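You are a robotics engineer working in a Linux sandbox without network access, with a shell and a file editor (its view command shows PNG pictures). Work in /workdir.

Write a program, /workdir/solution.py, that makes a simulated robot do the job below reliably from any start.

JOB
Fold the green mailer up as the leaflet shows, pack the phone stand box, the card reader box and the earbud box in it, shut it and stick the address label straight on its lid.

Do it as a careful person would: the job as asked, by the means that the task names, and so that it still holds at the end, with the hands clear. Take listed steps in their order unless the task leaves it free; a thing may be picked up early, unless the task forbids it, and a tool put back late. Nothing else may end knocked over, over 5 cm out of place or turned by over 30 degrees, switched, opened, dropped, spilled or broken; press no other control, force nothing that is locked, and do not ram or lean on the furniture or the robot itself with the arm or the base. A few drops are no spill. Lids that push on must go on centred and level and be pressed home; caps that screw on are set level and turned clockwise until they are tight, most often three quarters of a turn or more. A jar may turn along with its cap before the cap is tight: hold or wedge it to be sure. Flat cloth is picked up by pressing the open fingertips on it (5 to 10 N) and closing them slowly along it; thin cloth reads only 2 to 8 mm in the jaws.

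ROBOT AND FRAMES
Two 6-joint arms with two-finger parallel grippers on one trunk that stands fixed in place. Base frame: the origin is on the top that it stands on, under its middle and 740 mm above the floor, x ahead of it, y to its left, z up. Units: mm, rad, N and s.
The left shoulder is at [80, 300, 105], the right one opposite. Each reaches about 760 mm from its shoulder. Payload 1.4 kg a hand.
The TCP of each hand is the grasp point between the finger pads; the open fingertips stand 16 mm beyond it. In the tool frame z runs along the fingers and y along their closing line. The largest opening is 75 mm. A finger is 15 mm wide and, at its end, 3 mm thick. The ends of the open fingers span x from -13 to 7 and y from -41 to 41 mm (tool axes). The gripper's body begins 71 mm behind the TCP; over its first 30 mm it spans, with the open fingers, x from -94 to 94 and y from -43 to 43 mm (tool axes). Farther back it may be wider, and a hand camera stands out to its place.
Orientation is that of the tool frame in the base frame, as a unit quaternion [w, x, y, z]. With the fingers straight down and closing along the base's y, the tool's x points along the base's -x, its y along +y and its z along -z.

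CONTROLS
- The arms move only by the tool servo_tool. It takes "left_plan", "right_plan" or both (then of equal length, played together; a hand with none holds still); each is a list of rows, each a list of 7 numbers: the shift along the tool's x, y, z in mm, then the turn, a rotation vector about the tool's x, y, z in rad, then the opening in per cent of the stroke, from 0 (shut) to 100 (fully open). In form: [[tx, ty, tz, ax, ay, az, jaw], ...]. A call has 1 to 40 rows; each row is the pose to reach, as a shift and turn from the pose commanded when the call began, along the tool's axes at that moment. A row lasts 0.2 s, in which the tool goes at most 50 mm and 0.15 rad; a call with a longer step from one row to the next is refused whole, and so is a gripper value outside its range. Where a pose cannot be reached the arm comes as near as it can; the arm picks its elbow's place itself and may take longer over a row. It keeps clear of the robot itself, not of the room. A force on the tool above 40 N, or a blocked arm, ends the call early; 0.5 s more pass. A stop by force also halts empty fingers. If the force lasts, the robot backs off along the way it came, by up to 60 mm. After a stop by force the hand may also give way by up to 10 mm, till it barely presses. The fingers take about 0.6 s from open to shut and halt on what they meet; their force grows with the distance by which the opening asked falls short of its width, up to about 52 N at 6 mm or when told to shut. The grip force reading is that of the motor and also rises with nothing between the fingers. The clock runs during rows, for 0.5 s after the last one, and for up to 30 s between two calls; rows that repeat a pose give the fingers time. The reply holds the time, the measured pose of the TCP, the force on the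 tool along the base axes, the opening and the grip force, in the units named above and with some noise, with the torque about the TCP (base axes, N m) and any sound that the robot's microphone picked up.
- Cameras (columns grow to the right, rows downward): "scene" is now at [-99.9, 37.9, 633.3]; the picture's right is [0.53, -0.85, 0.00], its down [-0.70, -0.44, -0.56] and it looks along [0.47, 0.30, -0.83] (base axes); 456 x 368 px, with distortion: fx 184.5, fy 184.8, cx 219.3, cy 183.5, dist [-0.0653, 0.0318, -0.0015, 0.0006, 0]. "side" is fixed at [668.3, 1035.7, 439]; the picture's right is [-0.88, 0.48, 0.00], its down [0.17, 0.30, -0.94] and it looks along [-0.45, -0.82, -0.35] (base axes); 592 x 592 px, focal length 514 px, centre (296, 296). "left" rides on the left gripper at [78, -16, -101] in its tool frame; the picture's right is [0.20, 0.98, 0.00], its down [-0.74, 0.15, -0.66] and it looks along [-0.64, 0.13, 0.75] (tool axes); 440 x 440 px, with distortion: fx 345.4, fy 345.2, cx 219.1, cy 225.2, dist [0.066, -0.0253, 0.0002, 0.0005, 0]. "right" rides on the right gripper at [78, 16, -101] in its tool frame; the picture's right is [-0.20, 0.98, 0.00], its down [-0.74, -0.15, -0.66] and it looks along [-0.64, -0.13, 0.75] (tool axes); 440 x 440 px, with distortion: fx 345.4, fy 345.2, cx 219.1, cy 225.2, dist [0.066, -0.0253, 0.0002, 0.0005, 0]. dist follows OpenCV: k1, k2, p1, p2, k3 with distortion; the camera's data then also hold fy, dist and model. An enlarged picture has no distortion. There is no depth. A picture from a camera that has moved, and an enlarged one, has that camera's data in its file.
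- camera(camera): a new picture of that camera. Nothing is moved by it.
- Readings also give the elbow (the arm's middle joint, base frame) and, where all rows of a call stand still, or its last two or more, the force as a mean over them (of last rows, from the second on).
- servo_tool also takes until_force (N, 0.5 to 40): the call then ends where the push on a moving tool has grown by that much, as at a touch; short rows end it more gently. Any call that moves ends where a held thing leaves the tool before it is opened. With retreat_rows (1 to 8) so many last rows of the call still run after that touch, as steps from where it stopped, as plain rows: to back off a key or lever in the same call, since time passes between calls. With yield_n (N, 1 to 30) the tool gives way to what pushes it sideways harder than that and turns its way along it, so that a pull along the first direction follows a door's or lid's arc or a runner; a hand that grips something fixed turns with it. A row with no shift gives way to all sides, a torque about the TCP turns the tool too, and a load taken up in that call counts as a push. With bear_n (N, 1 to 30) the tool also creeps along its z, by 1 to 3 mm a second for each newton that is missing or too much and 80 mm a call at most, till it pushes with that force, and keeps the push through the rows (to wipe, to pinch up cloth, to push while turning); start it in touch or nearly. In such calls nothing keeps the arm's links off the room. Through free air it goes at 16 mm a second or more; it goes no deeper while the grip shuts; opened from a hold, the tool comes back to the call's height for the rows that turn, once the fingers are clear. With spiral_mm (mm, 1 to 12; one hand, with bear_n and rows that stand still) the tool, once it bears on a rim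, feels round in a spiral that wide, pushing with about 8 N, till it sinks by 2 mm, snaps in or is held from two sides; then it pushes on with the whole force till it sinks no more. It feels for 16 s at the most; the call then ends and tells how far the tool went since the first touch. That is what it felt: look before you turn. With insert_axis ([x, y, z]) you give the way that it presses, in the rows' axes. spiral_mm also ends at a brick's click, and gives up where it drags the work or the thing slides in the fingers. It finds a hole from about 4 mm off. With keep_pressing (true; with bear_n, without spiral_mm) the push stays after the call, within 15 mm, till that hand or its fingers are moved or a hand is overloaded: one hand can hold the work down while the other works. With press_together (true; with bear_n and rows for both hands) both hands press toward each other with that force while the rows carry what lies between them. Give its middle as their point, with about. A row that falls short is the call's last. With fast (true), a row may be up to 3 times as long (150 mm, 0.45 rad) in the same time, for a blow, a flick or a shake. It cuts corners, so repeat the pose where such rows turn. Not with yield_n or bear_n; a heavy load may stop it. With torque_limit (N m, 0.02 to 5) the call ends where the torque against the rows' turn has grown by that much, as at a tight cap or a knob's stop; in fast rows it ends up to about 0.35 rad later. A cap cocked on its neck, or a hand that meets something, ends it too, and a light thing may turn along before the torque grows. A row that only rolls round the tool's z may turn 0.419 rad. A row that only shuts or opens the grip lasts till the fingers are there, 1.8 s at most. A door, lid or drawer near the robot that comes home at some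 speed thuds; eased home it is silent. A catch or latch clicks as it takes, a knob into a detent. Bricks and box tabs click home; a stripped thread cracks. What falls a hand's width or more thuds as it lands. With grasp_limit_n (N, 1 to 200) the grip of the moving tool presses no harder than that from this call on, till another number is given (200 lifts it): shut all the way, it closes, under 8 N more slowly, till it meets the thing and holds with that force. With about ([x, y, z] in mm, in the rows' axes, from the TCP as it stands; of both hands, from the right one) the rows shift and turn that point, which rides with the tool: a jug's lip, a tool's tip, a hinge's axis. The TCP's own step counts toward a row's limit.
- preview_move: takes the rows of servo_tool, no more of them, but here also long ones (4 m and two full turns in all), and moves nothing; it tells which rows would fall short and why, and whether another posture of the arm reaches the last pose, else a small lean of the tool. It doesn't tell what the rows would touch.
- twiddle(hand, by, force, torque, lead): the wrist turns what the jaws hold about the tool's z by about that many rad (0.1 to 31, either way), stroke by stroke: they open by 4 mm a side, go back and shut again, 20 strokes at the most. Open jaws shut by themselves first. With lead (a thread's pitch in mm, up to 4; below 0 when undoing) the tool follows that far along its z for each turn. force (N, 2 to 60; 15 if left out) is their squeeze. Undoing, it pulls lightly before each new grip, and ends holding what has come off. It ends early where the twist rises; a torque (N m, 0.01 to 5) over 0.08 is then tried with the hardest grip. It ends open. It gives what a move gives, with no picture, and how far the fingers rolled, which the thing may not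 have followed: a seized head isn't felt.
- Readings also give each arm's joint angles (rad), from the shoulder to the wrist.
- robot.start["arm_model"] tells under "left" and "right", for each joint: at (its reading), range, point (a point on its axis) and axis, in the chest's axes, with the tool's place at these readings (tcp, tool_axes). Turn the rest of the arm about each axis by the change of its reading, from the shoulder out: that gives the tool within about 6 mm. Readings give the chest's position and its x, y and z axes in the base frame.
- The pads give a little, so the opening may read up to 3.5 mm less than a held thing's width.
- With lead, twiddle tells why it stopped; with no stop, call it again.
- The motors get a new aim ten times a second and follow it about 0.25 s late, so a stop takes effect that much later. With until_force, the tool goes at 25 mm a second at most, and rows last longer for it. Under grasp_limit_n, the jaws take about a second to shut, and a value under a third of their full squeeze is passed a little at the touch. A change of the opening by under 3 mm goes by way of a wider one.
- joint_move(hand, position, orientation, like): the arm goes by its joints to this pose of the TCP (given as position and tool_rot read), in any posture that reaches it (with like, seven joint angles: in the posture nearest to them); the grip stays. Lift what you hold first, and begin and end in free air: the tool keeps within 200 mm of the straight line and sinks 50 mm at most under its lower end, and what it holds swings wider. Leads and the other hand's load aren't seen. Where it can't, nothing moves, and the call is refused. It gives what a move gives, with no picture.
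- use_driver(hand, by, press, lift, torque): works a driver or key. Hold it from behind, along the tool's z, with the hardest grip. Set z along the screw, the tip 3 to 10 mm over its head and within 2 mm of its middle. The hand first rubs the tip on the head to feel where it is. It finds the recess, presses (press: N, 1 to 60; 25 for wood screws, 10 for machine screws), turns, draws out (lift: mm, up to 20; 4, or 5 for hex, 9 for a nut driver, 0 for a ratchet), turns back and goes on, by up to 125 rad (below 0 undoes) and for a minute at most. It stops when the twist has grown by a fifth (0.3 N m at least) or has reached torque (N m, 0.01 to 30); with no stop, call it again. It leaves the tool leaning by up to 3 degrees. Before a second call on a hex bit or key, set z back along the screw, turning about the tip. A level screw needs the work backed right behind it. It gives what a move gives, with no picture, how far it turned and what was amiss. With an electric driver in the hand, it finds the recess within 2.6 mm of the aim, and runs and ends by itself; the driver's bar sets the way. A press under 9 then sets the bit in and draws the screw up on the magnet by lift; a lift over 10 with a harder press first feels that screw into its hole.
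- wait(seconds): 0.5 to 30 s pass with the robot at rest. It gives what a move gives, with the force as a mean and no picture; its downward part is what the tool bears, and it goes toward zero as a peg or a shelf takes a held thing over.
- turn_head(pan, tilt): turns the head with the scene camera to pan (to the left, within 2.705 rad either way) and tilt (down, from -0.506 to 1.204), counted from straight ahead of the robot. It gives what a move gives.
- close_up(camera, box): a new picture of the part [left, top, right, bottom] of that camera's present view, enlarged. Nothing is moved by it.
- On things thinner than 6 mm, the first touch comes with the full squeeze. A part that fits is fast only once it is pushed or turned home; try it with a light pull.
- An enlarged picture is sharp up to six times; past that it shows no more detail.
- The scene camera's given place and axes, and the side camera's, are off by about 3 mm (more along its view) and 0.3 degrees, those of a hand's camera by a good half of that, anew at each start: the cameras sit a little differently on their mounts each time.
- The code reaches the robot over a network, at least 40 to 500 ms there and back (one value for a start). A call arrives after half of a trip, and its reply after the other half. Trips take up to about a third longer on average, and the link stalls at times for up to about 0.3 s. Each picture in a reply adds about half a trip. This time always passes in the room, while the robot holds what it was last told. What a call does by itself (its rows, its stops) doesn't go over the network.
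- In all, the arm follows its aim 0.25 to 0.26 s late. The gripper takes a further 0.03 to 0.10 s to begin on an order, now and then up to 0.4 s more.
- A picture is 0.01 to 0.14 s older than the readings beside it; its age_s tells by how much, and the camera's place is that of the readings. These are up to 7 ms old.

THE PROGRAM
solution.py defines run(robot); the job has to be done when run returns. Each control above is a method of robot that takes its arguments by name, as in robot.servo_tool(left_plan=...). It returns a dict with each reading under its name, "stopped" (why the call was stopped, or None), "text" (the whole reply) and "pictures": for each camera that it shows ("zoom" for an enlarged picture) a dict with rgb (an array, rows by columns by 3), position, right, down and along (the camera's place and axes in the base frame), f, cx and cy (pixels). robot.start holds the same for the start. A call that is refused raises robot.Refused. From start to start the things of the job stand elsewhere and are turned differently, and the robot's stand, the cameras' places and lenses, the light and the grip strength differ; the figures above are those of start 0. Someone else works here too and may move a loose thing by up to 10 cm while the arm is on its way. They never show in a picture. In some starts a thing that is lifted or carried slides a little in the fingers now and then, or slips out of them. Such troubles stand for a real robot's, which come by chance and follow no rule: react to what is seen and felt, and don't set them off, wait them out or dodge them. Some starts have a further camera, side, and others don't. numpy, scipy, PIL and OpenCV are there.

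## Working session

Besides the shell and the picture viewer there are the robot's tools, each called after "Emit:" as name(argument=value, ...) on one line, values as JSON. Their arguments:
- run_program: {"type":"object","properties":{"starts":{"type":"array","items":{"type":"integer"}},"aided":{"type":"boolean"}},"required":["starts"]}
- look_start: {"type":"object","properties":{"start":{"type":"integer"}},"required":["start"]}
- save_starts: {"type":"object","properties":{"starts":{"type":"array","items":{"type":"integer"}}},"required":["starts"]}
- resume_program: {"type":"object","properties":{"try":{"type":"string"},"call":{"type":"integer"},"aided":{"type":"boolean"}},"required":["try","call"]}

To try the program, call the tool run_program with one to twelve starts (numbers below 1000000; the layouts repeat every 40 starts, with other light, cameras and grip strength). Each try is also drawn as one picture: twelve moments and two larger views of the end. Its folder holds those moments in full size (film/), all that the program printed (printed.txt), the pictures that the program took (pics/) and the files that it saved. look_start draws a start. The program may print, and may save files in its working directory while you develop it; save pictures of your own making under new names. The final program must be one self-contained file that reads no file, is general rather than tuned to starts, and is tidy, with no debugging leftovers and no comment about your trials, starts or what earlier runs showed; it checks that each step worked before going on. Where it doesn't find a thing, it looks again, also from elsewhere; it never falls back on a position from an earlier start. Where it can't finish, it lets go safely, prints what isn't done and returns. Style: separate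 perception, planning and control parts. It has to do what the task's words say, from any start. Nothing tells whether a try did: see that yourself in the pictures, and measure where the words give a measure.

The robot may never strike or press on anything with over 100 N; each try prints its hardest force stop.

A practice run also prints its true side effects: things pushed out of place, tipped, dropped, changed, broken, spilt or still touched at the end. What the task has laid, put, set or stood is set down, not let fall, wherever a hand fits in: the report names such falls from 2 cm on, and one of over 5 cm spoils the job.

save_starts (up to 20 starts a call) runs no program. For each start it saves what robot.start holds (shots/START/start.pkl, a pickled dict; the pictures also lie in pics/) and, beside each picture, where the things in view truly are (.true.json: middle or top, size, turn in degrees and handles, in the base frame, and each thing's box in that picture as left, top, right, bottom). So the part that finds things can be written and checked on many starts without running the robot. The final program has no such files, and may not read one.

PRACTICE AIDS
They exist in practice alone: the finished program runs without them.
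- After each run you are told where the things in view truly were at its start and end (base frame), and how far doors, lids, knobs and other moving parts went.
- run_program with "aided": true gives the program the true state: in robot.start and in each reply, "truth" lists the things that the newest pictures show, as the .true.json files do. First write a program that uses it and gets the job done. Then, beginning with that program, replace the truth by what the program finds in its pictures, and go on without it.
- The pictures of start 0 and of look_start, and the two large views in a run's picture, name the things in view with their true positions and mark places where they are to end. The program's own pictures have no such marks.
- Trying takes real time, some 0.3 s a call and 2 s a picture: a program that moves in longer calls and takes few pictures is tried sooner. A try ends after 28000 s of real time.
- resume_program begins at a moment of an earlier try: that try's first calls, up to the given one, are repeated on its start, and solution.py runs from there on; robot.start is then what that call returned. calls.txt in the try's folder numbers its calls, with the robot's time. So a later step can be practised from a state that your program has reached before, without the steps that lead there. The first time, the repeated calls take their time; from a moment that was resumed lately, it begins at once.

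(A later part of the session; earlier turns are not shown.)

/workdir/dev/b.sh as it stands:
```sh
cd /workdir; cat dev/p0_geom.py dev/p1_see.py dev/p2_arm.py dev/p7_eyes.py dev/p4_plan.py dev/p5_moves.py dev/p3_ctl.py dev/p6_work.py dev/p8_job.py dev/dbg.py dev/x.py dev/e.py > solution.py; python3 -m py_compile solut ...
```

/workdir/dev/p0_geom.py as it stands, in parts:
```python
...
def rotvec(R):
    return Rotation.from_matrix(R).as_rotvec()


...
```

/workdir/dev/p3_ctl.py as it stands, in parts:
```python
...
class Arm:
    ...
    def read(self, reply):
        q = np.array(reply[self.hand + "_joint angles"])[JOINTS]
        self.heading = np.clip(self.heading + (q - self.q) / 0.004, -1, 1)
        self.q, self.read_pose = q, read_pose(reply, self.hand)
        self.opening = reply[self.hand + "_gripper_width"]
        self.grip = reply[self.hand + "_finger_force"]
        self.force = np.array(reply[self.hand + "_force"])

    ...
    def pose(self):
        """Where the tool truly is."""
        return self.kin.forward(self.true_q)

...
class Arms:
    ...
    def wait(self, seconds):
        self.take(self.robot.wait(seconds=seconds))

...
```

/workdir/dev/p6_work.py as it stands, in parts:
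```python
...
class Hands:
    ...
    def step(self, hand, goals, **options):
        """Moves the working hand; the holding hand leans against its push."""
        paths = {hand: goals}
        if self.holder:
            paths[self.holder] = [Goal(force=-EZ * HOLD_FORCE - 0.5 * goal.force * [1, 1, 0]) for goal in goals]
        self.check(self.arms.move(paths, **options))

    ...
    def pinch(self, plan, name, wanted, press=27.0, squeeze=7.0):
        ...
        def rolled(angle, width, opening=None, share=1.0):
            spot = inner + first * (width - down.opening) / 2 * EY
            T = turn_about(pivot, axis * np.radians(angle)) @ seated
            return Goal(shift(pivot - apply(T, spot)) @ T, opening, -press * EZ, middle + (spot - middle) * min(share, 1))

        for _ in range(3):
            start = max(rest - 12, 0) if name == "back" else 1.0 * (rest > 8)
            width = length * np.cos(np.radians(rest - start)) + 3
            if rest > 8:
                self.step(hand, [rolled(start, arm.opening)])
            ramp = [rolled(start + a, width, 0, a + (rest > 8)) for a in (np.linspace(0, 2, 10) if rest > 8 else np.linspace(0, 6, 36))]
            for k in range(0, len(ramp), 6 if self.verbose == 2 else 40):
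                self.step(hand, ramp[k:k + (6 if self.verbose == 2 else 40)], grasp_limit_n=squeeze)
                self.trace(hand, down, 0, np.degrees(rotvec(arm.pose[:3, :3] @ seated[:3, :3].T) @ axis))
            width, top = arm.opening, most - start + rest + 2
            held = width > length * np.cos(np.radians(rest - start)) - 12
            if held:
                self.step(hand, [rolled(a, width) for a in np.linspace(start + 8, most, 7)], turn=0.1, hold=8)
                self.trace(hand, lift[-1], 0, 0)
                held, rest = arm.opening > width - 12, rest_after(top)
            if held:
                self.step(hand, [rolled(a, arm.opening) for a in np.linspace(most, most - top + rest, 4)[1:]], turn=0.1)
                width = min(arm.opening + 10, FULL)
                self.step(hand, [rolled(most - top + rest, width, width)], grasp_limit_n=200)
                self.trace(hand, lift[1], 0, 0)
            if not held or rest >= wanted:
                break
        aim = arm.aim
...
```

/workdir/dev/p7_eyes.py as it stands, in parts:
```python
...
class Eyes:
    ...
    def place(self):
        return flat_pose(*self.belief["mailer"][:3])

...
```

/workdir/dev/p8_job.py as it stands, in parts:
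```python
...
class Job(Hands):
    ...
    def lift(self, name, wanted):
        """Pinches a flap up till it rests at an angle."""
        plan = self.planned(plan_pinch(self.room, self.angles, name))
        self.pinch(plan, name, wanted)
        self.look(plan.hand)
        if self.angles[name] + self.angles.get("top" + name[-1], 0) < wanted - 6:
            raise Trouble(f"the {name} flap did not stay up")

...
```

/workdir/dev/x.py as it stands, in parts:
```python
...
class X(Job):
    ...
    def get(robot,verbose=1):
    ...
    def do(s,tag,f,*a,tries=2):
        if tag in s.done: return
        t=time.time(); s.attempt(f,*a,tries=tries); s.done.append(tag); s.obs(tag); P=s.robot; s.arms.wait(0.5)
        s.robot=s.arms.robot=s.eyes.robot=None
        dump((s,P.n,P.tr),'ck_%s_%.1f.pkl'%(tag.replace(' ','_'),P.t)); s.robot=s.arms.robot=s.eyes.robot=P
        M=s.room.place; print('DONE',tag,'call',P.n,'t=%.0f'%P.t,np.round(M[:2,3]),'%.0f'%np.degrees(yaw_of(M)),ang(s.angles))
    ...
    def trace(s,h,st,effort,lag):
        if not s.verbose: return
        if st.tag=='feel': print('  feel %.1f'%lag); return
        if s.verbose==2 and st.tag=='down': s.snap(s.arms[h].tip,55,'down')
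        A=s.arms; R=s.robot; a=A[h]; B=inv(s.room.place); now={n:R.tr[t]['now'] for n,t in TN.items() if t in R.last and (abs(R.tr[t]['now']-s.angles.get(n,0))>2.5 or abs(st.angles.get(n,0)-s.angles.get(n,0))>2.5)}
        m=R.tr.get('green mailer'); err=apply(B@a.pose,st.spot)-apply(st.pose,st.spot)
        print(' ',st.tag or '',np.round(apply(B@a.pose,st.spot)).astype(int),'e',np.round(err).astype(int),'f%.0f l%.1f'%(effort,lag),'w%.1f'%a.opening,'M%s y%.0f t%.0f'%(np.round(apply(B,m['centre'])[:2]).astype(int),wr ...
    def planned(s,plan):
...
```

```bash
cd /workdir; for s in 18 23 9; do echo == $s; cat runs/038_start$s/log.txt | cut -c1-400; ls runs/038_start$s | grep '^s' | tr '\n' ' '; done; cat dev/m.sh; cat dev/mont.py
```

```text
== 18
s 1 284/364 z1.2 [-3.  2.] | l 1 123/125 z1.1 [-2. -1.] | l 1 133/139 z1.5 [-2.  0.] | l 1 156/177 z1.2 [-1.  0.] | l 1 144/148 z0.8 [-1. -0.] | l 1 183/202 z0.6 [-2. -0.] | r 1 165/203 z1.2 [-1.  0.] | r 1 124/140 z0.9 [-1. -0.] | r 1 141/174 z1.5 [-1.  0.] | r 1 116/150 z1.8 [-1.  0.] | r 1 132/143 z0.7 [-1.  0.] | DONE survey call 34 t=66 [270. 169.] 13 
PLAN left 0.4 b0 d90 -> b0 d35 
   see left True 75/77 err [-1  0] 0.2
  near [ 95 -25  14] e [0 1 0] f0 l0.0 w75.1 M[ 1 -1] y-0 t0 
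  feel 0.6
  feel -3.1
  down [ 93 -26   2] e [-1  0 -1] f0 l1.2 w67.9 M[ 2 -1] y-0 t0 
  down [ 93 -26   2] e [-1  0 -1] f0 l1.9 w67.9 M[ 2 -1] y-0 t0 
  down [ 92 -26   3] e [-2  0  0] f0 l3.3 w67.8 M[ 2 -1] y-0 t0 front=3
  down [ 93 -26   4] e [-2  0  1] f0 l4.1 w67.8 M[ 2 -1] y-0 t0 front=4
  down [ 93 -26   5] e [-1  0  2] f0 l5.2 w67.6 M[ 2 -1] y-0 t0 front=5
  down [ 93 -26   5] e [-2  0  2] f0 l6.1 w67.6 M[ 2 -1] y-0 t0 front=6
  lift [ 62 -25   8] e [-15   1 -23] f0 l0.0 w0.2 M[ 2 -1] y-0 t0 front=6
   see left True 54/55 err [-1 -1] 0.1
   see scene True 132/177 err [-2 -1] 0.3
lift: the front flap did not stay up
   see scene True 133/177 err [-2 -1] 0.3
PLAN left 0.4 b0 d90 -> b0 d35 
   see left True 74/77 err [-2 -1] 0.2
  near [ 95 -27  13] e [ 0 -1 -1] f0 l0.0 w73.9 M[3 0] y-0 t0 
  feel -0.0
  feel -2.4
  down [ 93 -27   2] e [-1 -1 -1] f0 l1.0 w69.6 M[3 0] y-0 t0 
  down [ 92 -26   2] e [-2  0 -1] f0 l2.2 w69.5 M[3 0] y-0 t0 
  down [ 92 -26   3] e [-3  0  0] f0 l3.0 w69.5 M[3 0] y-0 t0 front=9
  down [ 92 -26   4] e [-3  0  1] f0 l4.1 w69.3 M[3 0] y-0 t0 front=10
  down [ 91 -26   4] e [-3  0  1] f0 l4.9 w69.3 M[3 0] y-0 t0 front=11
  down [ 92 -26   5] e [-2  0  2] f0 l6.0 w69.2 M[3 0] y-0 t0 front=12
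  lift [ 62 -25   8] e [-14   1 -23] f0 l0.0 w0.2 M[2 0] y-0 t0 front=6
   see left True 57/59 err [-1 -2] 0.1
   see scene True 134/178 err [-2 -1] 0.2
lift: the front flap did not stay up
Traceback (most recent call last):
  File "solution.py", line 2175, in do
    t=time.time(); s.attempt(f,*a,tries=tries); s.done.append(tag); s.obs(tag); P=s.robot; s.arms.wait(0.5)
                   ~~~~~~~~~^^^^^^^^^^^^^^^^^^
  File "solution.py", line 2003, in attempt
    return step(*args)
  File "solution.py", line 2076, in lift
    raise Trouble(f"the {name} flap did not stay up")
<run_path>.Trouble: the front flap did not stay up
s01_down.png s02_down.png s03_down.png s04_down.png s05_down.png s06_down.png s07_side.png s08_side.png s09_down.png s10_down.png s11_down.png s12_down.png s13_down.png s14_down.png s15_side.png solution.py == 23
s 1 411/425 z1.5 [-3. -3.] | l 1 103/109 z1.5 [-2. -3.] | l 1 152/169 z0.9 [-2. -2.] | l 1 87/95 z1.1 [-1. -2.] | l 1 123/145 z1.2 [-1. -2.] | l 1 122/164 z0.6 [-1. -2.] | r 1 220/240 z1.8 [-1. -1.] | r 1 204/251 z1.3 [-1. -1.] | r 1 156/164 z0.9 [-1. -1.] | r 1 174/227 z1.6 [-2. -1.] | r 1 122/133 z1.3 [-2. -1.] | DONE survey call 33 t=59 [257.  94.] -4 
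PLAN left 0.4 b0 d90 -> b0 d35 
   see left True 64/68 err [-2  0] 0.1
  near [94 23 14] e [ 0 -1  0] f0 l0.0 w74.8 M[2 1] y-0 t0 
  feel 0.4
  feel -2.2
  down [92 25  1] e [-2  1 -2] f0 l0.8 w67.8 M[2 1] y-0 t0 
  down [93 25  2] e [-2  1 -1] f0 l1.8 w67.8 M[2 1] y-0 t0 front=2
  down [92 25  3] e [-2  1  0] f0 l2.8 w67.8 M[2 1] y-0 t0 front=3
  down [92 25  4] e [-2  1  1] f0 l3.9 w67.7 M[2 1] y-0 t0 front=4
  down [92 25  5] e [-2  1  2] f0 l5.1 w67.7 M[2 1] y-0 t0 front=5
  down [92 25  5] e [-2  1  2] f0 l5.8 w67.5 M[2 1] y-0 t0 front=6
  lift [61 29  7] e [-16   5 -24] f0 l0.0 w0.1 M[3 1] y-0 t0 front=4
   see left True 40/41 err [-2 -2] -0.1
   see scene True 245/265 err [-3  0] 0.2
lift: the front flap did not stay up
   see scene True 245/265 err [-3  0] 0.2
PLAN left 0.4 b0 d90 -> b0 d35 
   see left True 59/63 err [-3  0] 0.1
  near [94 23 13] e [ 0 -1 -1] f0 l0.0 w74.3 M[3 1] y-0 t0 
  feel 0.0
  feel -2.5
  down [92 24  0] e [-2  0 -3] f0 l0.9 w69.7 M[4 1] y-0 t0 
  down [92 25  1] e [-2  1 -2] f0 l2.1 w69.7 M[4 1] y-0 t0 
  down [92 24  2] e [-2  0 -1] f0 l3.1 w69.7 M[4 1] y-0 t0 front=7
  down [92 24  3] e [-2  0  0] f0 l4.3 w69.7 M[4 1] y-0 t0 front=8
  down [92 24  3] e [-2  0  0] f0 l5.1 w69.6 M[4 1] y-0 t0 front=9
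  down [92 24  4] e [-2  0  1] f0 l6.1 w69.6 M[4 1] y-0 t0 front=10
  lift [61 28  7] e [-16   4 -24] f0 l0.0 w0.1 M[4 1] y-0 t0 front=4
   see left True 40/41 err [-3 -2] -0.0
   see scene True 247/267 err [-3  0] -0.0
lift: the front flap did not stay up
Traceback (most recent call last):
  File "solution.py", line 2175, in do
    t=time.time(); s.attempt(f,*a,tries=tries); s.done.append(tag); s.obs(tag); P=s.robot; s.arms.wait(0.5)
                   ~~~~~~~~~^^^^^^^^^^^^^^^^^^
  File "solution.py", line 2003, in attempt
    return step(*args)
  File "solution.py", line 2076, in lift
    raise Trouble(f"the {name} flap did not stay up")
<run_path>.Trouble: the front flap did not stay up
s01_down.png s02_down.png s03_down.png s04_down.png s05_down.png s06_down.png s07_side.png s08_side.png s09_down.png s10_down.png s11_down.png s12_down.png s13_down.png s14_down.png s15_side.png solution.py == 9
s 1 310/361 z2.0 [-2.  0.] | l 1 124/130 z0.9 [-3. -0.] | l 1 129/173 z1.3 [-2. -1.] | l 1 87/99 z0.9 [-2. -1.] | l 1 96/149 z1.5 [-2. -0.] | l 1 84/140 z1.6 [-2. -0.] | r 1 218/273 z3.1 [-1.  0.] | r 1 227/255 z1.4 [-1.  0.] | r 1 167/172 z1.7 [-1. -0.] | r 1 223/256 z1.7 [-1. -0.] | r 1 173/206 z2.7 [-1.  0.] | DONE survey call 33 t=68 [295. 206.] -13 
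PLAN left 0.4 b0 d90 -> b0 d35 
   see left True 67/78 err [-1  0] -0.5
  near [ 97 -52  16] e [ 3 -1  2] f0 l0.0 w75.0 M[1 0] y1 t0 
  feel 0.2
  feel -2.5
  down [ 96 -51   3] e [2 0 0] f0 l1.7 w70.6 M[2 0] y1 t0 
  down [ 97 -51   3] e [2 0 0] f0 l3.0 w70.5 M[2 0] y1 t0 front=3
  down [ 96 -51   4] e [2 0 1] f0 l3.7 w70.5 M[2 0] y1 t0 front=4
  down [ 96 -51   5] e [2 0 2] f0 l5.1 w71.0 M[2 0] y1 t0 front=5
  down [ 96 -51   5] e [2 0 2] f0 l6.1 w71.0 M[2 0] y1 t0 front=6
  down [ 97 -51   6] e [2 0 3] f0 l6.8 w70.9 M[2 0] y1 t0 front=7
  lift [ 57 -45   6] e [-19   6 -25] f0 l0.0 w0.0 M[0 1] y1 t0 
   see left True 48/61 err [ 6 -8] -0.2
   see scene True 188/222 err [0 0] -0.5
lift: the front flap did not stay up
   see scene True 199/233 err [-1  0] -0.5
PLAN left 0.4 b0 d90 -> b0 d35 
   see left True 71/77 err [-1  0] -0.6
  near [ 94 -52  14] e [ 0 -1  0] f0 l0.0 w74.7 M[1 0] y1 t0 
  feel -0.4
  feel -2.8
  down [ 94 -53   1] e [-1 -2 -2] f0 l1.4 w72.6 M[1 0] y-0 t0 
  down [ 94 -51   2] e [-1  0 -1] f0 l2.1 w72.6 M[1 0] y-0 t0 front=2
  down [ 92 -51   3] e [-2  0  0] f0 l3.5 w72.5 M[1 0] y-0 t0 front=3
  down [ 92 -51   4] e [-2  0  1] f0 l4.0 w72.5 M[1 0] y-0 t0 front=4
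  down [ 92 -50   4] e [-2  1  1] f0 l4.8 w72.5 M[1 0] y-0 t0 front=5
  down [ 92 -51   5] e [-3  0  2] f0 l6.2 w72.2 M[1 0] y-0 t0 front=7
  lift [ 54 -43   3] e [-23   8 -29] f0 l0.0 w0.1 M[1 0] y1 t0 
   see left True 61/66 err [0 0] -0.0
   see scene True 193/229 err [-1  0] -0.5
lift: the front flap did not stay up
Traceback (most recent call last):
  File "solution.py", line 2175, in do
    t=time.time(); s.attempt(f,*a,tries=tries); s.done.append(tag); s.obs(tag); P=s.robot; s.arms.wait(0.5)
                   ~~~~~~~~~^^^^^^^^^^^^^^^^^^
  File "solution.py", line 2003, in attempt
    return step(*args)
  File "solution.py", line 2076, in lift
    raise Trouble(f"the {name} flap did not stay up")
<run_path>.Trouble: the front flap did not stay up
s01_down.png s02_down.png s03_down.png s04_down.png s05_down.png s06_down.png s07_side.png s08_side.png s09_down.png s10_down.png s11_down.png s12_down.png s13_down.png s14_down.png s15_side.png solution.py # m.sh cols size glob  (newest run)
R=$(ls -d /workdir/runs/* | tail -1); python3 /workdir/dev/mont.py $1 $2 $R/${3:-s[0-9]*.png}
import sys,cv2,numpy as np,glob
# usage: mont.py cols size files...
cols=int(sys.argv[1]); S=int(sys.argv[2]); fs=sys.argv[3:]
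ims=[]
for f in fs:
    im=cv2.imread(f); h,w=im.shape[:2]; k=S/max(h,w)
    im=cv2.resize(im,(int(w*k),int(h*k)),interpolation=cv2.INTER_AREA if k<1 else cv2.INTER_CUBIC)
    cv2.putText(im,f.split('/')[-1][:-4],(3,14),0,0.5,(0,255,255),1); ims.append(im)
H=max(i.shape[0] for i in ims); W=max(i.shape[1] for i in ims)
out=np.zeros((H*((len(ims)+cols-1)//cols),W*min(cols,len(ims)),3),np.uint8)
for i,im in enumerate(ims): out[i//cols*H:i//cols*H+im.shape[0],i%cols*W:i%cols*W+im.shape[1]]=im
cv2.imwrite('/workdir/m.png',out)
```

```bash
cd /workdir; python3 dev/mont.py 3 500 runs/038_start18/s0[16]_down.png runs/038_start18/s14_down.png runs/038_start23/s06_down.png runs/038_start9/s06_down.png runs/038_start9/s14_down.png; cat dev/p5_moves.py
```

```text
# ----------------------------------------------------------------------------
# Planning, part 3: the folds as stations in the mailer's frame
# ----------------------------------------------------------------------------

SIDES = {"+": 1, "-": -1}
OVERFOLD = 151.0
BITE = 17.0  # how far from a free edge a panel is pushed
# Flaps that are first lifted by a pinch: their length, and the places along the crease where an edge can be had.
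FLAPS = {"front": (65.0, (-75, -50, -25, 25, 50, 75)), "back": (63.0, (-118, 118)), "inner+": (65.5, (0,)), "inner-": (65.5, (0,))}


def rest_after(angle):
    """Where a crease comes to rest after it has been bent to an angle for a moment."""
    return 5 + max(angle - 17, 0) / 1.8


def outward(name):
    """The way from a flat panel's crease to its free edge."""
    return np.cross(EZ, PANELS[name].axis)


def bearing_of(v):
    return np.degrees(np.arctan2(v[1], v[0]))


def face(name, angles, flat):
    """Where a flat place on a panel's outer face lies at these angles, and the way into the card there."""
    T = panel_poses(np.eye(4), angles)[name]
    return apply(T, (flat[0], flat[1], 0)), T[:3, 2]


def moved(poses, by):
    """The poses shifted by a vector, or each by its own."""
    poses = poses.copy()
    poses[:, :3, 3] += by
    return poses


def wall_at(angles, wall, angle):
    """The angles with a wall folded. Far over, the floor's corners bend its ears back."""
    back = -np.interp(angle, (118, 128, 149, 158), (0, 22, 45, 71))
    return {**angles, wall: angle, **{f"{wall} ear{tag}": min(back, angles.get(f"{wall} ear{tag}", 0)) for tag in SIDES}}


def side_at(angles, tag, outer, roll):
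    """The angles with an outer wall raised and its inner wall rolled over by so much in all."""
    ears = {ear: max(angles.get(ear, 0), outer) for ear in ("front ear" + tag, "back ear" + tag)}
    return {**angles, **ears, "outer" + tag: outer, "top" + tag: roll / 2, "inner" + tag: roll / 2}


def poke(name, angles, flat, short=0.0, axes_=ANY_AXES, by_edge=False, **more):
    """A station at which the shut fingertips push on a panel's outer face, or stand short of it.

    By a free edge, fingers that would not get under the panel push on that edge with their flank."""
    point, push = face(name, angles, flat)
    poses, fits = touching(axes_, point, push), axes_[:, :, 2] @ push > (-0.5 if push[2] > 0.4 else -0.2)
    if by_edge:
        edge, tip = face(name, angles, flat + BITE * outward(name)[:2])[0], tip_corners(0, 0)
        along, hinge = unit(edge - point), unit(np.cross(edge - point, push))
        flank = tip + (np.vstack([finger_points(0, side)[1] for side in (1, -1)]) - tip) * np.clip(edge[2] - 4, 6, BITE) / 21
        ahead = np.einsum("nij,ni->nj", axes_, np.cross(axes_[:, :, 2], hinge))
        low, high = (corners[(ahead @ corners.T).argmax(1)] for corners in (tip, flank))
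        ridge = np.einsum("nij,nj->ni", axes_, low - high)
        slope = np.degrees(np.arctan2(-ridge @ push, -ridge @ along))
        on_edge = poses_at(axes_, edge, high)
        on_edge[:, :3, 3] += np.outer((point - on_edge[:, :3] @ [1, 0, TIP - 8, 1]) @ hinge, hinge)
        poses = np.where((slope > 0)[:, None, None], on_edge, poses)
        fits = (slope < 80) & (slope > -130) & (np.abs(axes_[:, :, 2] @ hinge) < 0.8)
        more.setdefault("grip", (name,))
        push = unit(push - along * max(push[2] - 0.3, 0) * 1.6)
    away = unit(push * [1, 1, 0]) if push[2] > 0 and by_edge else push
    return Station(moved(poses, -short * away), 0.0, angles, touch=(name,), push=None if short else push,
                   spot=(1, 0, TIP), bias=np.where(fits, 0.0, np.inf), **more)


def pinch(name, angles, along, most):
    """Lifts a flat flap: one fingertip presses the card down by the crease, the other takes the edge round."""
    panel, u, length = PANELS[name], outward(name), FLAPS[name][0]
    opening, inner = length + 9.5, panel.pivot * [1, 1, 0] + along * panel.axis - 4.5 * u
    lean, flip = grid(np.radians(np.arange(-24, 25, 8)), (1, -1))
    upright = np.array([rot(u * a) @ axes(-EZ, y=u * f) for a, f in zip(lean, flip)])
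    beside = "+" if inner[1] > 0 else "-"
    flaps = (name, panel.parent, "outer" + beside, "back ear" + beside, "wing" + beside)

    def at(roll, height, width, **more):
        turned = rot(panel.axis * np.radians(roll)) @ upright
        spots = np.c_[np.where(lean * flip > 0, -4, 6) * (lean != 0) + (lean == 0), -flip * width / 2, np.full(len(flip), TIP)]
        shape = {**angles, name: max(angles.get(name, 0), roll + 3)}
        return Station(poses_at(turned, inner + height * EZ, spots), width, shape, touch=("table", *flaps), grip=(name,), **more)

    return [at(0, 60, opening, bias=12 * lean ** 2 + (55 - most) / 4, tag="above"), at(0, 14, opening, keep=True, tag="near"),
            at(-6, 8, opening, keep=True), at(0, CARD, opening, keep=True, tag="down")] + \
        [at(roll, CARD, length + 4, keep=True, tag="lift") for roll in np.linspace(0, most, 6)[1:]]


def slide_by_wall(angles, start, goal):
    """Takes the front wall between the fingers, upright, and slides the mailer over the table by it."""
    along, lean, flip = grid(np.arange(-75, 76, 25), np.radians(np.arange(-48, 49, 12)), (1, -1))
    turned = np.array([rot(EX * a) @ axes(-EZ, y=EX * f) for a, f in zip(lean, flip)])
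    poses = poses_at(turned, np.c_[np.full(len(lean), HALF_X), along, np.full(len(lean), 24)], (0, 0, TIP))
    upright = {**angles, "front": 90}
    held = Station(poses, CARD, upright, grip=("front", "front ear+", "front ear-"))
    astride = moved(poses, 16 * EX)
    stations = [held.like(moved(astride, 60 * EZ), opening=FULL, angles=angles, keep=False, bias=3 * lean ** 2 + np.abs(along) / 100, tag="above"),
                held.like(astride, opening=FULL, angles=angles, tag="astride"), held.like(poses, tag="grip")]
    distance, turn = gap(start, goal)
    count = 1 + int(max(distance / 50, turn / 0.2))
    stations += [held.like(poses, place=blend(start, goal, (i + 1) / count), tag="slide") for i in range(count)]
    return stations + [stations[i].like(stations[i].poses, place=goal, tag="off") for i in (1, 0)]


def push_by_edge(name, along, shapes):
    """Pushes a lifted flap through some shapes."""
    flat = (PANELS[name].pivot + along * PANELS[name].axis + (FLAPS[name][0] - BITE) * outward(name))[:2]
    near = poke(name, shapes[0], flat, short=12, by_edge=True, grip=(), tag="near")
    return drawn_back(near, 40) + [poke(name, shape, flat, by_edge=True) for shape in shapes]


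def raise_front(angles, along):
    first = angles["front"]
    return push_by_edge("front", along, [wall_at(angles, "front", a) for a in np.linspace(first, OVERFOLD, 2 + int((OVERFOLD - first) / 16))])


def curl_side(angles, tag):
    first = np.array([angles.get("outer" + tag, 0), angles.get("top" + tag, 0) + angles.get("inner" + tag, 0)])
    shapes = [side_at(angles, tag, *each) for each in np.linspace(first, (82, max(90, first[1] + 45)), 9)]
    return push_by_edge("inner" + tag, 0, [angles] + shapes[1:])


def drawn_back(station, by):
    """A station and, before it, the same tool poses drawn back along the fingers."""
    first = station.like(moved(station.poses, -by * station.poses[:, :3, 2]), bias=station.bias, keep=False, tag="above")
    return [first, station.like(station.poses, tag=station.tag)]


def fold_back(angles, tag):
    """Folds the lifted back wall over, reaching behind it from one side. The lid comes to lean on the other hand."""
    ear, contact, first = "back ear" + tag, (-112, 84 * SIDES[tag]), angles["back"]
    stations = drawn_back(poke("back", {**angles, ear: 30}, contact, short=4, grip=("back", ear), axes_=LOW_AXES, tag="near"), 60)
    for a in np.linspace(first, OVERFOLD, 2 + int((OVERFOLD - first) / 12)):
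        shape = {**wall_at(angles, "back", a), "lid": min(angles.get("lid", 0), 97 - a)}
        if a < 110:
            shape[ear] = max(angles.get(ear, 0), np.interp(a, (60, 95, 110), (30, 25, 0)))
        stations.append(poke("back", shape, contact, axes_=LOW_AXES if a < 60 else ANY_AXES, grip=("back", ear) if a < 45 else ()))
    return stations


def fold_ear(angles, name, goal=140.0):
    flat = (93.5 * (1 if "front" in name else -1), 142 * SIDES[name[-1]])
    first = angles.get(name, 0)
    stations = [poke(name, angles, flat, short=14, tag="near")]
    return stations + [poke(name, {**angles, name: a}, flat) for a in np.linspace(first, goal, 2 + int((goal - first) / 22))]


def roll_side(angles, tag, side):
    """One fingertip rolls the inner wall over and down while the other comes to back the outer wall."""
    name, s = "inner" + tag, SIDES[tag]
    lean, x = grid(np.radians(np.arange(-32, 33, 8)), (-14, 0, 14))
    walls = (name, "top" + tag, "outer" + tag, "front ear" + tag, "back ear" + tag)
    first = angles.get("outer" + tag, 0), angles.get("top" + tag, 0) + angles.get(name, 0)

    def at(outer, roll, tilt, short=0.0, **more):
        shape = side_at(angles, tag, outer, roll)
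        tilt = np.radians(tilt)
        across = s * np.cos(tilt) * EY - np.sin(tilt) * EZ
        point, push = face(name, shape, (0, s * 222))
        back, back_push = face("outer" + tag, shape, (0, s * 150))
        opening = min(FULL, (back - point) @ back_push / (across @ back_push) + np.interp(roll, (60, 125, 180), (14, 3, 0)))
        turned = np.array([rot(across * s * a) @ axes(np.cross(across, s * EX), y=-side * across) for a in lean])
        corners = finger_points(opening, side)[0]
        poses = touching(turned, point - short * push, push, opening, side)
        return Station(moved(poses, np.outer(x, EX)), opening, shape, touch=walls, grip=walls if roll > 115 else (),
                       push=None if short else push, spot=corners.mean(0), **more)

    stations = [at(*first, 55, short=16, bias=4 * lean ** 2 + np.abs(x) / 14, tag="near")]
    for share, tilt in ((0, 55), (0.33, 48), (0.67, 40), (1, 32)):
        stations.append(at(first[0] + (88 - first[0]) * share, first[1] + (100 - first[1]) * share, tilt, keep=True))
    stations += [at(90, roll, tilt, keep=True) for roll, tilt in ((118, 22), (135, 14), (150, 8), (165, 3))]
    stations.append(at(90, 180, 0, keep=True, tag="squeeze"))
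    last = stations[-1]
    return stations + [last.like(last.poses, opening=26.0, tag="open"), last.like(moved(last.poses, 24 * EZ + 12 * EX), opening=26.0, tag="off")]


def transfer(angles, size, source, targets, height):
    """Takes a box across its width from one pose to one of some others, all in the mailer's frame."""
    turn, lean, target = grid(np.arange(4) if size[0] < 60 else (0, 2), np.radians(np.arange(-45, 46, 15)), np.arange(len(targets)))
    grips = poses_at(np.array([rot(EZ * t * np.pi / 2) @ rot(EY * a) @ axes(-EZ, y=EY) for t, a in zip(turn, lean)]),
                     np.outer(4 + 6 * np.abs(lean), EZ), (1, 0, TIP))
    taken, put = source @ grips, np.array(targets)[target] @ grips
    wide, snug = min(size[1] + 22, FULL), size[1] + 9
    return [Station(moved(taken, 45 * EZ), wide, angles, bias=5 * lean ** 2 + target * 0.02, tag="above")] + [
        Station(poses, opening, angles, touch=("table",), keep=True, tag=tag) for poses, opening, tag in (
            (taken, wide, "take"), (moved(taken, height * EZ), size[1], "lifted"), (moved(put, height * EZ), size[1], "over"),
            (moved(put, 30 * EZ), size[1], "near"), (put, snug, "put"), (moved(put, 35 * EZ), snug, "off"))]


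HOLD_AXES = all_axes((90, 77, 64, 51, 40))[::2]


def hold_floor(places, shapes):
    """Presses the floor down with the shut fingers at one of some places, the first being liked best."""
    poses = np.vstack([touching(HOLD_AXES, np.array([x, y, CARD]), -EZ) for x, y in places])
    bias = 3 * (1 + poses[:, 2, 2]) + np.repeat(np.arange(len(places)), len(HOLD_AXES)) * 0.5
    down = [Station(poses, 0.0, shape, touch=("floor", "table"), bias=bias if i == 0 else 0.0, keep=i > 0, tag="down") for i, shape in enumerate(shapes[::-1])]
    return down + [down[-1].like(moved(poses, 14 * EZ), tag="near")]


class Plan:
    """Which hand works along which stations, and where the other holds the mailer."""

    def __init__(self, cost, hand, stations, holder=None):
        self.cost, self.hand, self.stations, self.holder = cost, hand, stations, holder


def other(hand):
    return HANDS[1 - HANDS.index(hand)]


def plan_move(room, variants, holds=None):
    """The best of some variants of a move, each a list of stations, with either hand; None if there is none.

    holds(stations) gives the stations of the hand that keeps the mailer still meanwhile."""
    found = []
    for hand in HANDS:
        for stations in variants():
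            cost = room.chain(hand, stations)
            if np.isfinite(cost):
                found.append(Plan(cost, hand, stations))
    best = None
    for plan in sorted(found, key=lambda p: p.cost)[:5]:
        if best is not None and plan.cost > best.cost - 0.5:
            break
        if holds is not None:
            plan.holder = holds(plan.stations)
            plan.cost += 0.5 * room.chain(other(plan.hand), plan.holder, [room.sweep(plan.hand, plan.stations)])
        if plan.cost < (np.inf if best is None else best.cost):
            best = plan
    return best


def shapes_of(stations):
    """A few of the shapes that the mailer goes through along some stations."""
    return [stations[i].angles for i in sorted({0, *np.linspace(len(stations) // 2, len(stations) - 1, 3).astype(int)})] + \
        [max((s.angles for s in stations), key=lambda angles: sum(angles.values()))]


def work_side(stations):
    """On which side of the mailer's middle line a move ends."""
    return 1 if apply(stations[-1].pose, (0, 0, TIP))[1] > 0 else -1


def plan_pinch(room, angles, name):
    for most in (55, 46, 38, 30):
        plan = plan_move(room, lambda: [pinch(name, angles, along, most) for along in FLAPS[name][1]])
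        if plan:
            return plan
    return None


def plan_fold_back(room, angles):
    def holds(stations):
        s = work_side(stations)
        return hold_floor([(20, 20 * s), (20, -20 * s), (30, 20 * s), (30, -20 * s), (30, -55 * s)], shapes_of(stations))
    return plan_move(room, lambda: [fold_back(angles, tag) for tag in SIDES], holds)


def plan_front(room, angles):
    def holds(stations):
        s = work_side(stations)
        return hold_floor([(-18, 0), (-18, -35 * s), (-28, -35 * s), (-22, -70 * s)], shapes_of(stations))
    return plan_move(room, lambda: [raise_front(angles, along) for along in (-40, 40)], holds)


def plan_ear(room, angles, name):
    s = SIDES[name[-1]]
    return plan_move(room, lambda: [fold_ear(angles, name)],
                     lambda stations: hold_floor([(0, 0), (0, -30 * s), (20, -30 * s), (0, -60 * s), (20, -60 * s)], shapes_of(stations)))


def plan_side(room, angles, tag, variants):
    s = SIDES[tag]
    return plan_move(room, variants, lambda stations: hold_floor([(0, 10 * s), (0, -20 * s), (15, -20 * s), (0, -45 * s), (15, -45 * s), (10, -70 * s)], shapes_of(stations)))


def plan_curl(room, angles, tag):
    return plan_side(room, angles, tag, lambda: [curl_side(angles, tag)])


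def plan_roll(room, angles, tag):
    return plan_side(room, angles, tag, lambda: [roll_side(angles, tag, side) for side in (1, -1)])


def plan_slide(room, angles, goal):
    for share in (1, 0.7, 0.45, 0.25):
        plan = plan_move(room, lambda: [slide_by_wall(angles, room.place, blend(room.place, goal, share))])
        if plan:
            return plan
    return None


def plan_transfer(room, angles, name, targets, height=40.0):
    """Plans to put a box down at one of some poses in the base frame."""
    box, back = room.things[name], inv(room.place)

    def variants():
        stations = transfer(angles, box.size, back @ box.pose, [back @ T for T in targets], height)
        stations[3].swing = np.inf
        return [stations]
    return plan_move(Room(room.kins, room.place, {n: s for n, s in room.things.items() if n != name}), variants)


def lookouts(room, angles, hand, mount, aims, distances, rng, balls=(), count=400):
    """True joint angles, well clear of everything, at which a hand's camera looks down at one of some points."""
    turned = ANY_AXES[rng.integers(len(ANY_AXES), size=5 * count)]
    sight = unit(mount[:3, :3] @ [0, -0.25, 1])
    turned = turned[(turned @ sight)[:, 2] < -0.6][:count]
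    spots = mount[:3, 3] + rng.uniform(*distances, (len(turned), 1)) * sight
    T = poses_at(turned, np.asarray(aims)[rng.integers(len(aims), size=len(turned))], spots)
    kin = room.kins[hand]
    q = kin.solve(T)[0]
    q = q[(kin.slack(T) > 0.1) & (np.abs(q[:, 4] - np.pi / 2) < 1.1) & (T[:, 2, 3] > 110)]
    if not len(q):
        return q
    centres = arm_balls(kin, q, FULL)
    return q[np.minimum(clearance(centres, room.solids(angles), balls), own_clearance(kin, centres)) >= FAR - 1]


def blank_points(place, angles):
    return np.vstack([apply(T, np.c_[PANELS[name].outline, np.zeros(len(PANELS[name].outline))]) for name, T in panel_poses(place, angles).items()])


def distance_to_blank(xy, places):
    """How far some points lie from the flat blank at the nearest of some places."""
    points = np.c_[xy, np.zeros(len(xy))]
    return np.min([((apply(inv(place), points)[:, :2] @ FAN) - extents).max(1) for place in places for extents in CardShape.extents.values()], 0)


def parking(room, ground, name, places):
    """Poses on bare table where a box is out of the way of a blank at some places."""
    box, xy = room.things[name], np.column_stack(grid(np.arange(75, 700, 25), np.arange(-750, 751, 25)))
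    away = distance_to_blank(xy, places) - box.radius
    free = np.min([np.linalg.norm(xy - thing.middle[:2], axis=1) - thing.radius for thing in room.things.values() if thing is not box], 0, initial=1e3)
    reach = np.min([np.abs(np.linalg.norm(xy - kin.base[:2], axis=1) - 300) for kin in room.kins.values()], 0)
    cost = np.linalg.norm(xy - box.middle[:2], axis=1) / 400 + 4 * np.exp(-away / 35) + (reach / 130) ** 4
    cost[(ground.room_at(xy) < box.radius + 5) | (free < box.radius + 25) | (away < 20)] = np.inf
    return [flat_pose(*xy[i], yaw) for i in np.argsort(cost)[:30:3] if np.isfinite(cost[i]) for yaw in np.arange(4) * np.pi / 4]
```

View /workdir/m.png

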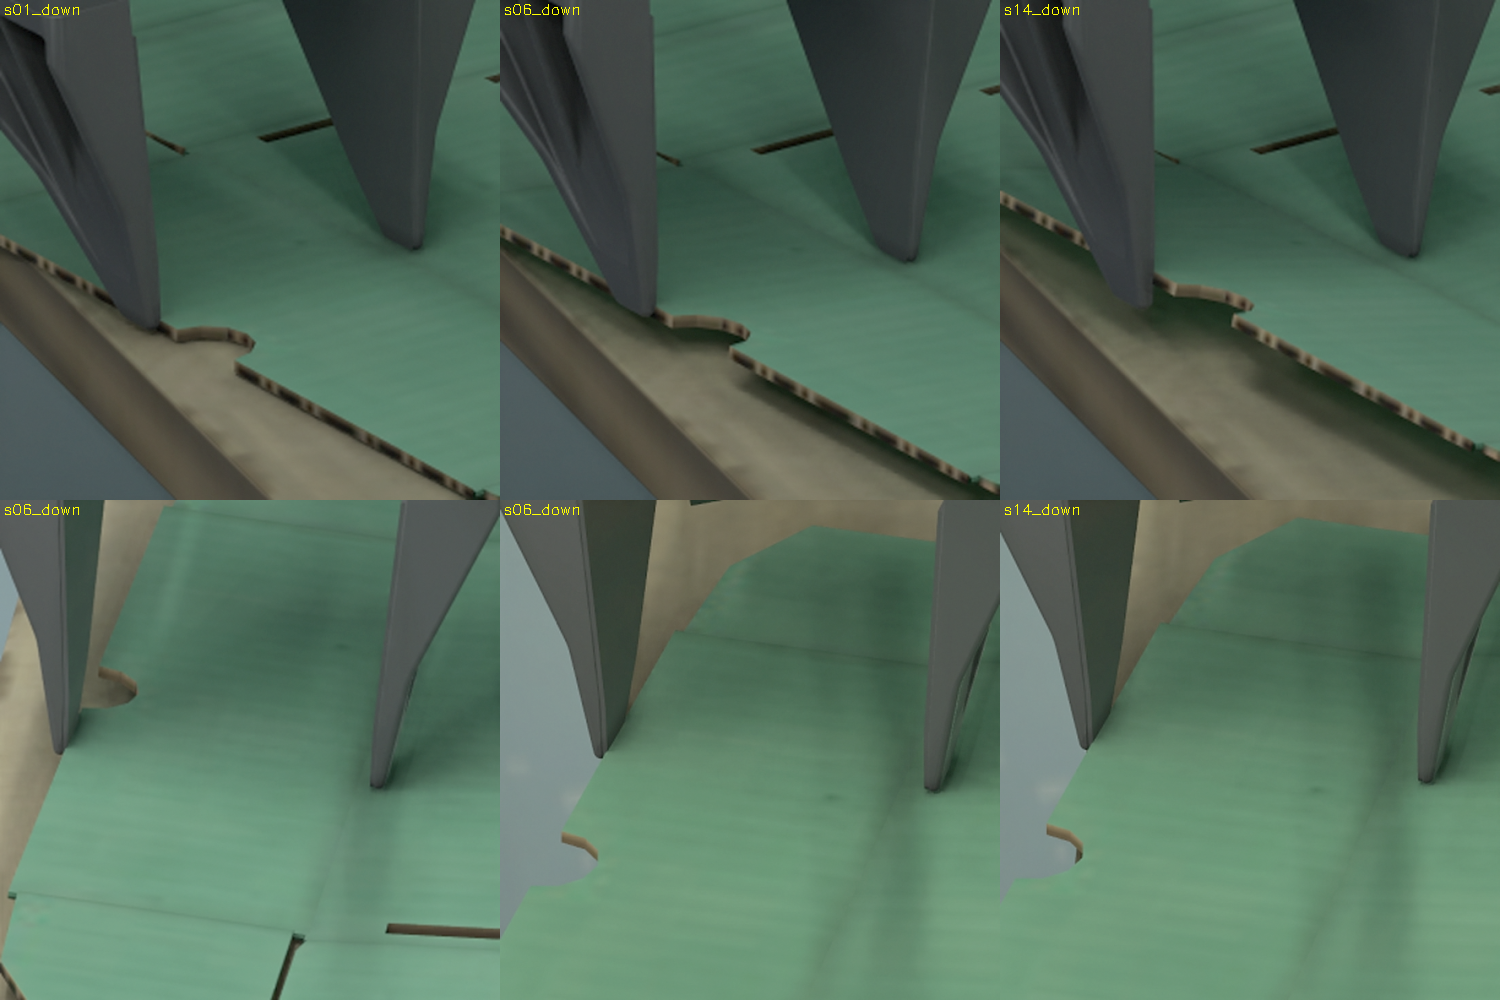

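```bash
cd /workdir; ls runs | tail -22; R=$(ls -d runs/034*|head -1); grep -n "def pinch" $R/solution.py; awk '/    def pinch\(self/,/    def fold/' $R/solution.py | head -70; awk '/^def (run|main)/,0' $R/solution.py | head -40; head -c 3500 $R/printed.txt
```

```text
021_start23
022_start23
023_start23
024_start23
025_start23
026_start23
027_start23
028_start23
029_start23
030_start23
031_start23
032_start23
033_start23
034_start23
035_start23
036_start23
037_start18
037_start23
037_start9
038_start18
038_start23
038_start9
808:def pinch(name, angles, along, most):
1376:    def pinch(self, plan, press=22.0, squeeze=9.0):
    def pinch(self, plan, press=22.0, squeeze=9.0):
        """Returns whether the edge stayed on the finger."""
        hand, arm = plan.hand, self.arms[plan.hand]
        self.prepare(plan)
        above, near, _, down, *lift = plan.stations
        self.follow(hand, [near])
        first = -1 if lift[-1].pose[2, 1] > 0 else 1
        level = self.room.place @ down.pose
        T, (inner, outer) = self.seat(hand, level, down.opening, CARD, first)
        press = -press * EZ
        self.step(hand, [Goal(T, force=press * t, spot=(inner + outer) / 2) for t in (0.6, 1)])
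        self.trace(hand, down, 0, 0)
        self.step(hand, [Goal(opening=0, force=press, spot=(inner + outer) / 2)], hold=5, grasp_limit_n=squeeze)
        self.trace(hand, down, 0, 0)
        held = arm.opening > lift[0].opening - 9
        if held:
            inner = inner + first * (arm.opening - down.opening) / 2 * EY
            pivot, turn = apply(arm.pose, inner), rotvec(self.room.place[:3, :3] @ lift[-1].pose[:3, :3] @ T[:3, :3].T)
            T = shift(pivot - apply(T, inner)) @ T
            goals = [Goal(turn_about(pivot, turn * t) @ T, None, press, inner) for t in np.linspace(0, 1, 8)[1:]]
            self.step(hand, goals, turn=0.1, hold=1)
            self.trace(hand, lift[-1], 0, 0)
            held = arm.opening > lift[0].opening - 9
            self.step(hand, goals[-2:1:-1], turn=0.1)
            self.trace(hand, lift[1], 0, 0)
        aim = arm.aim
        self.step(hand, [Goal(opening=min(arm.opening + 5, FULL)), Goal(shift(8 * EZ) @ aim), Goal(shift(40 * EZ) @ aim, FULL)], step=12, grasp_limit_n=200)
        return held

    def fold(self, plan, seconds, name, rest):
def run(robot):
    c=X(robot,CAL23,23,False); c.obs()
    pin(c,'front',50,55,26,7,'a',(6,12,18,24,28,32,36,42,48,55))
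    pin(c,'front',50,55,28,14,'b',(12,24,30,36,42,48,55))
OBS  t=0 [258.8  95.2] -4.0 
PLAN left -1.3 b0 d90 -> b0 d35 
seat roll -2.6 in [ 57.9 -51.7  -0.3] out [132.5 -51.8  -3.6] w74.7 g0.2 F [-1. -2. 17.] 0.0 [ 0. -1.]
shut roll -1.9 in [ 64.9 -51.4  -0.7] out [126.9 -51.3  -2.8] w62.1 g11.0 F [ 2. -2. 17.] 0.6 [ 1. -0.]
6 roll 3.9 in [ 63.  -53.4   0.5] out [125.1 -53.4   4.6] w62.2 g10.8 F [ 7. -8. 20.] 6.9 [ 1. -0.]
12 roll 9.8 in [ 61.5 -53.5   0.5] out [122.7 -53.4  11.1] w62.2 g10.5 F [ 6. -7. 19.] 12.8 [ 1. -0.]
18 roll 16.0 in [ 61.6 -52.8   1.2] out [121.4 -52.7  18.3] w62.2 g9.9 F [ 5. -8. 22.] 19.0 [ 1. -0.]
24 roll 21.6 in [ 60.4 -52.8   1.3] out [118.3 -52.7  24.3] w62.2 g10.2 F [ 6. -6. 21.] 24.9 [ 1. -0.]
28 roll 25.8 in [ 60.3 -53.2   2.1] out [116.  -53.2  29.1] w61.9 g10.2 F [ 5. -6. 21.] 29.1 [ 1. -0.]
32 roll 29.5 in [ 59.8 -53.3   2.2] out [113.7 -53.2  32.7] w62.0 g9.8 F [ 5. -8. 20.] 32.9 [ 1. -0.]
36 roll 33.3 in [ 59.6 -53.2   2.4] out [111.5 -53.2  36.5] w62.0 g9.9 F [ 4. -7. 20.] 36.7 [ 1. -0.]
42 roll 39.5 in [ 59.1 -53.5   2.7] out [106.7 -53.5  42. ] w61.7 g8.6 F [ 4. -8. 20.] 42.9 [ 1. -0.]
48 roll 45.2 in [ 58.6 -53.4   2.1] out [101.7 -53.6  45.5] w61.2 g7.5 F [ 5. -6. 18.] 48.7 [ 1. -0.]
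55 roll 51.9 in [ 57.9 -53.7   2.4] out [ 95.7 -54.2  50.6] w61.2 g7.3 F [ 4. -9. 17.] 55.3 [ 1. -0.]
OBS  t=0 [259.6  96. ] -3.6 front=24
PLAN left -1.0 b0 d90 -> b0 d35 
seat roll -2.5 in [ 58.1 -50.8  -0.6] out [130.4 -50.7  -3.8] w72.4 g0.0 F [ 4. -6. 17.] 24.0 [0. 0.]
shut roll -1.6 in [ 66.  -50.5  -0.3] out [122.3 -49.9  -1.8] w56.3 g9.6 F [ 4. -6. 19.] 26.4 [3. 0.]
12 roll 10.4 in [ 62.7 -52.8   1. ] out [117.3 -52.6  11. ] w55.5 g12.9 F [ 5. -5. 20.] 39.8 [3. 0.]
24 roll 21.8 in [ 61.5 -52.2   1.8] out [112.5 -52.   22.2] w54.9 g10.2 F [ 4. -5. 20.] 51.9 [3. 0.]
30 roll 28.2 in [ 61.1 -52.1   2.2] out [109.4 -51.8  28.1] w54.8 g15.4 F [ 3. -5. 19.] 58.9 [3. 0.]
36 roll 33.9 in [ 59.8 -52.3   1.8] out [104.8 -52.1  32.1] w54.2 g12.4 F [ 3. -5. 19.] 65.0 [3. 0.]
42 roll 39.6 in [ 59.1 -53.4   2.4] out [100.6 -53.2  36.7] w53.8 g9.7 F [ 3. -5. 19.] 71.1 [3. 0.]
48 roll 45.5 in [ 59.3 -53.7   3.3] out [ 96.2 -53.3  40.9] w52.7 g11.4 F [ 3. -4. 17.] 77.8 [3. 0.]
55 roll 52.1 in [ 57.8 -54.2   3. ] out [ 89.8 -53.9  44. ] w52.1 g10.3 F [ 3. -4. 17.] 84.8 [3. 0.]
OBS  t=0 [268.4  98. ] -4.7 front=53
```

```bash
cd /workdir; python3 - <<'E'
import re
s=open('dev/p6_work.py').read()
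old=s[s.index("            for k in range(0, len(ramp), 6 if self.verbose"):s.index("            width, top = arm.opening")]
s=s.replace(old,"""            self.step(hand, ramp, grasp_limit_n=squeeze)
            self.trace(hand, down, 0, np.degrees(rotvec(arm.pose[:3, :3] @ seated[:3, :3].T) @ axis))
""")
s=s.replace("""                self.step(hand, [rolled(a, width) for a in np.linspace(start + 8, most, 7)], turn=0.1, hold=8)
                self.trace(hand, lift[-1], 0, 0)
""","""                rise = [rolled(a, width) for a in np.linspace(start + 7, most, self.ROWS)]
                for k in range(0, len(rise), self.SPLIT):
                    self.step(hand, rise[k:k + self.SPLIT], turn=0.1, grasp_limit_n=self.G)
                    self.trace(hand, lift[-1], 0, np.degrees(rotvec(arm.pose[:3, :3] @ seated[:3, :3].T) @ axis))
                self.arms.wait(1.5)
""")
s=s.replace("np.linspace(0, 6, 36)","np.linspace(0, 5, 24)")
open('dev/p6_work.py','w').write(s)
s=open('dev/x.py').read()
s=s.replace("'w%.1f'%a.opening,","'w%.1f g%.0f'%(a.opening,a.grip),np.round(B[:3,:3]@a.force).astype(int),")
open('dev/x.py','w').write(s)
E
cat > dev/e.py <<'E'
def main(robot):
    c=X.get(robot,1)
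    c.do('survey',c.survey)
    y=c.room.place[1,3]
    c.ROWS,c.SPLIT,c.G=(16,2,7) if 150<y<190 else (16,16,14) if y<150 else (16,2,14)
    c.do('pf',c.lift,'front',45,tries=1)
E
sh dev/b.sh; tail -3 runs/038_start18/calls.txt; sed -n 33,36p runs/038_start18/calls.txt | cut -c1-100; ls runs/038_start18/ck*
```

```text
91 135.7 s camera
92 136.0 s close_up
93 136.3 s close_up
33 64.7 s close_up
34 65.9 s wait
35 71.0 s servo_tool
36 77.4 s servo_tool
runs/038_start18/ck_survey_65.9.pkl
```

Emit:
resume_program(try="038_start18", call=34, aided=true)

```text
start 18: the program ran to its end; ended at 65 s after 0 calls; force stops 0; side effects: none; picture: runs/039_start18/film.png
truly, at the start (base frame, mm): green mailer middle [271.0, 169.0, 2.0], turned 103.0 degrees; phone stand box middle [226.0, -181.0, 9.0], turned -142.0 degrees; green mailer inside top [267.0, 168.0, 3.0], turned 103.0 degrees; card reader box middle [108.0, -107.0, 9.0], turned -79.0 degrees; earbud box middle [344.0, -295.0, 10.0], turned -116.0 degrees; address label middle [263.0, 490.0, 75.0], turned 51.0 degrees; green mailer right front ear middle [332.0, 314.0, 2.0], turned to -0.0 degrees (shut 90.0, open 0.0); green mailer front wall middle [362.0, 190.0, 2.0], turned to 0.0 degrees (shut 90.0, open 0.0); green mailer right outer wall middle [240.0, 301.0, 2.0], turned to 0.0 degrees (shut 90.0, open 0.0); green mailer right wall top middle [232.0, 336.0, 2.0], turned to 0.0 degrees (shut 90.0, open 0.0); green mailer right inner wall middle [224.0, 371.0, 2.0], turned to 0.0 degrees (shut 90.0, open 0.0); green mailer left front ear middle [391.0, 66.0, 2.0], turned to -0.0 degrees (shut 90.0, open 0.0); green mailer right back ear middle [152.0, 272.0, 2.0], turned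 to 0.0 degrees (shut 90.0, open 0.0); label feeder middle [235.0, 514.0, 38.0], turned 51.0 degrees; green mailer back wall middle [179.0, 147.0, 2.0], turned to -0.0 degrees (shut 90.0, open 0.0); green mailer left inner wall middle [319.0, -33.0, 2.0], turned to 0.0 degrees (shut 90.0, open 0.0)
truly, at the end (base frame, mm): green mailer middle [271.0, 169.0, 2.0], turned 103.0 degrees; phone stand box middle [226.0, -181.0, 9.0], turned -142.0 degrees; green mailer inside top [267.0, 168.0, 3.0], turned 103.0 degrees; card reader box middle [108.0, -107.0, 9.0], turned -79.0 degrees; earbud box middle [344.0, -295.0, 10.0], turned -116.0 degrees; address label middle [263.0, 490.0, 75.0], turned 51.0 degrees; green mailer left inner wall middle [319.0, -33.0, 2.0], turned to 0.0 degrees (shut 90.0, open 0.0); green mailer left wall top middle [310.0, 2.0, 2.0], turned to 0.0 degrees (shut 90.0, open 0.0); green mailer left outer wall middle [302.0, 37.0, 2.0], turned to 0.0 degrees (shut 90.0, open 0.0); green mailer left back ear middle [210.0, 24.0, 2.0], turned to 0.0 degrees (shut 90.0, open 0.0); green mailer left front ear middle [391.0, 66.0, 2.0], turned to -0.0 degrees (shut 90.0, open 0.0); green mailer left lid wing middle [115.0, 13.0, 2.0], turned to 0.0 degrees (shut 90.0, open 0.0); green mailer back wall middle [179.0, 147.0, 2.0], turned to -0.0 degrees (shut 90.0, open 0.0); green mailer lid middle [90.0, 126.0, 2.0], turned to -0.0 degrees (shut 90.0, open 0.0); green mailer front wall middle [362.0, 190.0, 2.0], turned to 0.0 degrees (shut 90.0, open 0.0); green mailer tuck flap middle [3.0, 106.0, 2.0], turned to -0.0 degrees (shut 90.0, open 0.0)
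truly, parts that move: green mailer right front ear turns from 90 (shut) to 0 (open) degrees: -0 at the start, -0 to -0 on the way, -0 at the end; green mailer front wall turns from 90 (shut) to 0 (open) degrees: 0 at the start, 0 to 0 on the way, 0 at the end; green mailer right outer wall turns from 90 (shut) to 0 (open) degrees: 0 at the start, 0 to 0 on the way, 0 at the end; green mailer right wall top turns from 90 (shut) to 0 (open) degrees: 0 at the start, 0 to 0 on the way, 0 at the end; green mailer right inner wall turns from 90 (shut) to 0 (open) degrees: 0 at the start, 0 to 0 on the way, 0 at the end; green mailer left front ear turns from 90 (shut) to 0 (open) degrees: -0 at the start, -0 to -0 on the way, -0 at the end; green mailer right back ear turns from 90 (shut) to 0 (open) degrees: 0 at the start, 0 to 0 on the way, 0 at the end; green mailer back wall turns from 90 (shut) to 0 (open) degrees: -0 at the start, -0 to -0 on the way, -0 at the end
Exception('no checkpoint')
```

```bash
cd /workdir; R=$(ls -d runs/* | tail -1); echo $R; cat $R/log.txt | cut -c1-200
```

```text
runs/039_start18
Traceback (most recent call last):
  File "solution.py", line 2211, in run
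    try: main(robot)
         ~~~~^^^^^^^
  File "solution.py", line 2215, in main
    c=X.get(robot,1)
  File "solution.py", line 2172, in get
    else: raise Exception('no checkpoint')
          ^^^^^^^^^^^^^^^^^^^^^^^^^^^^^^^^
Exception: no checkpoint
```

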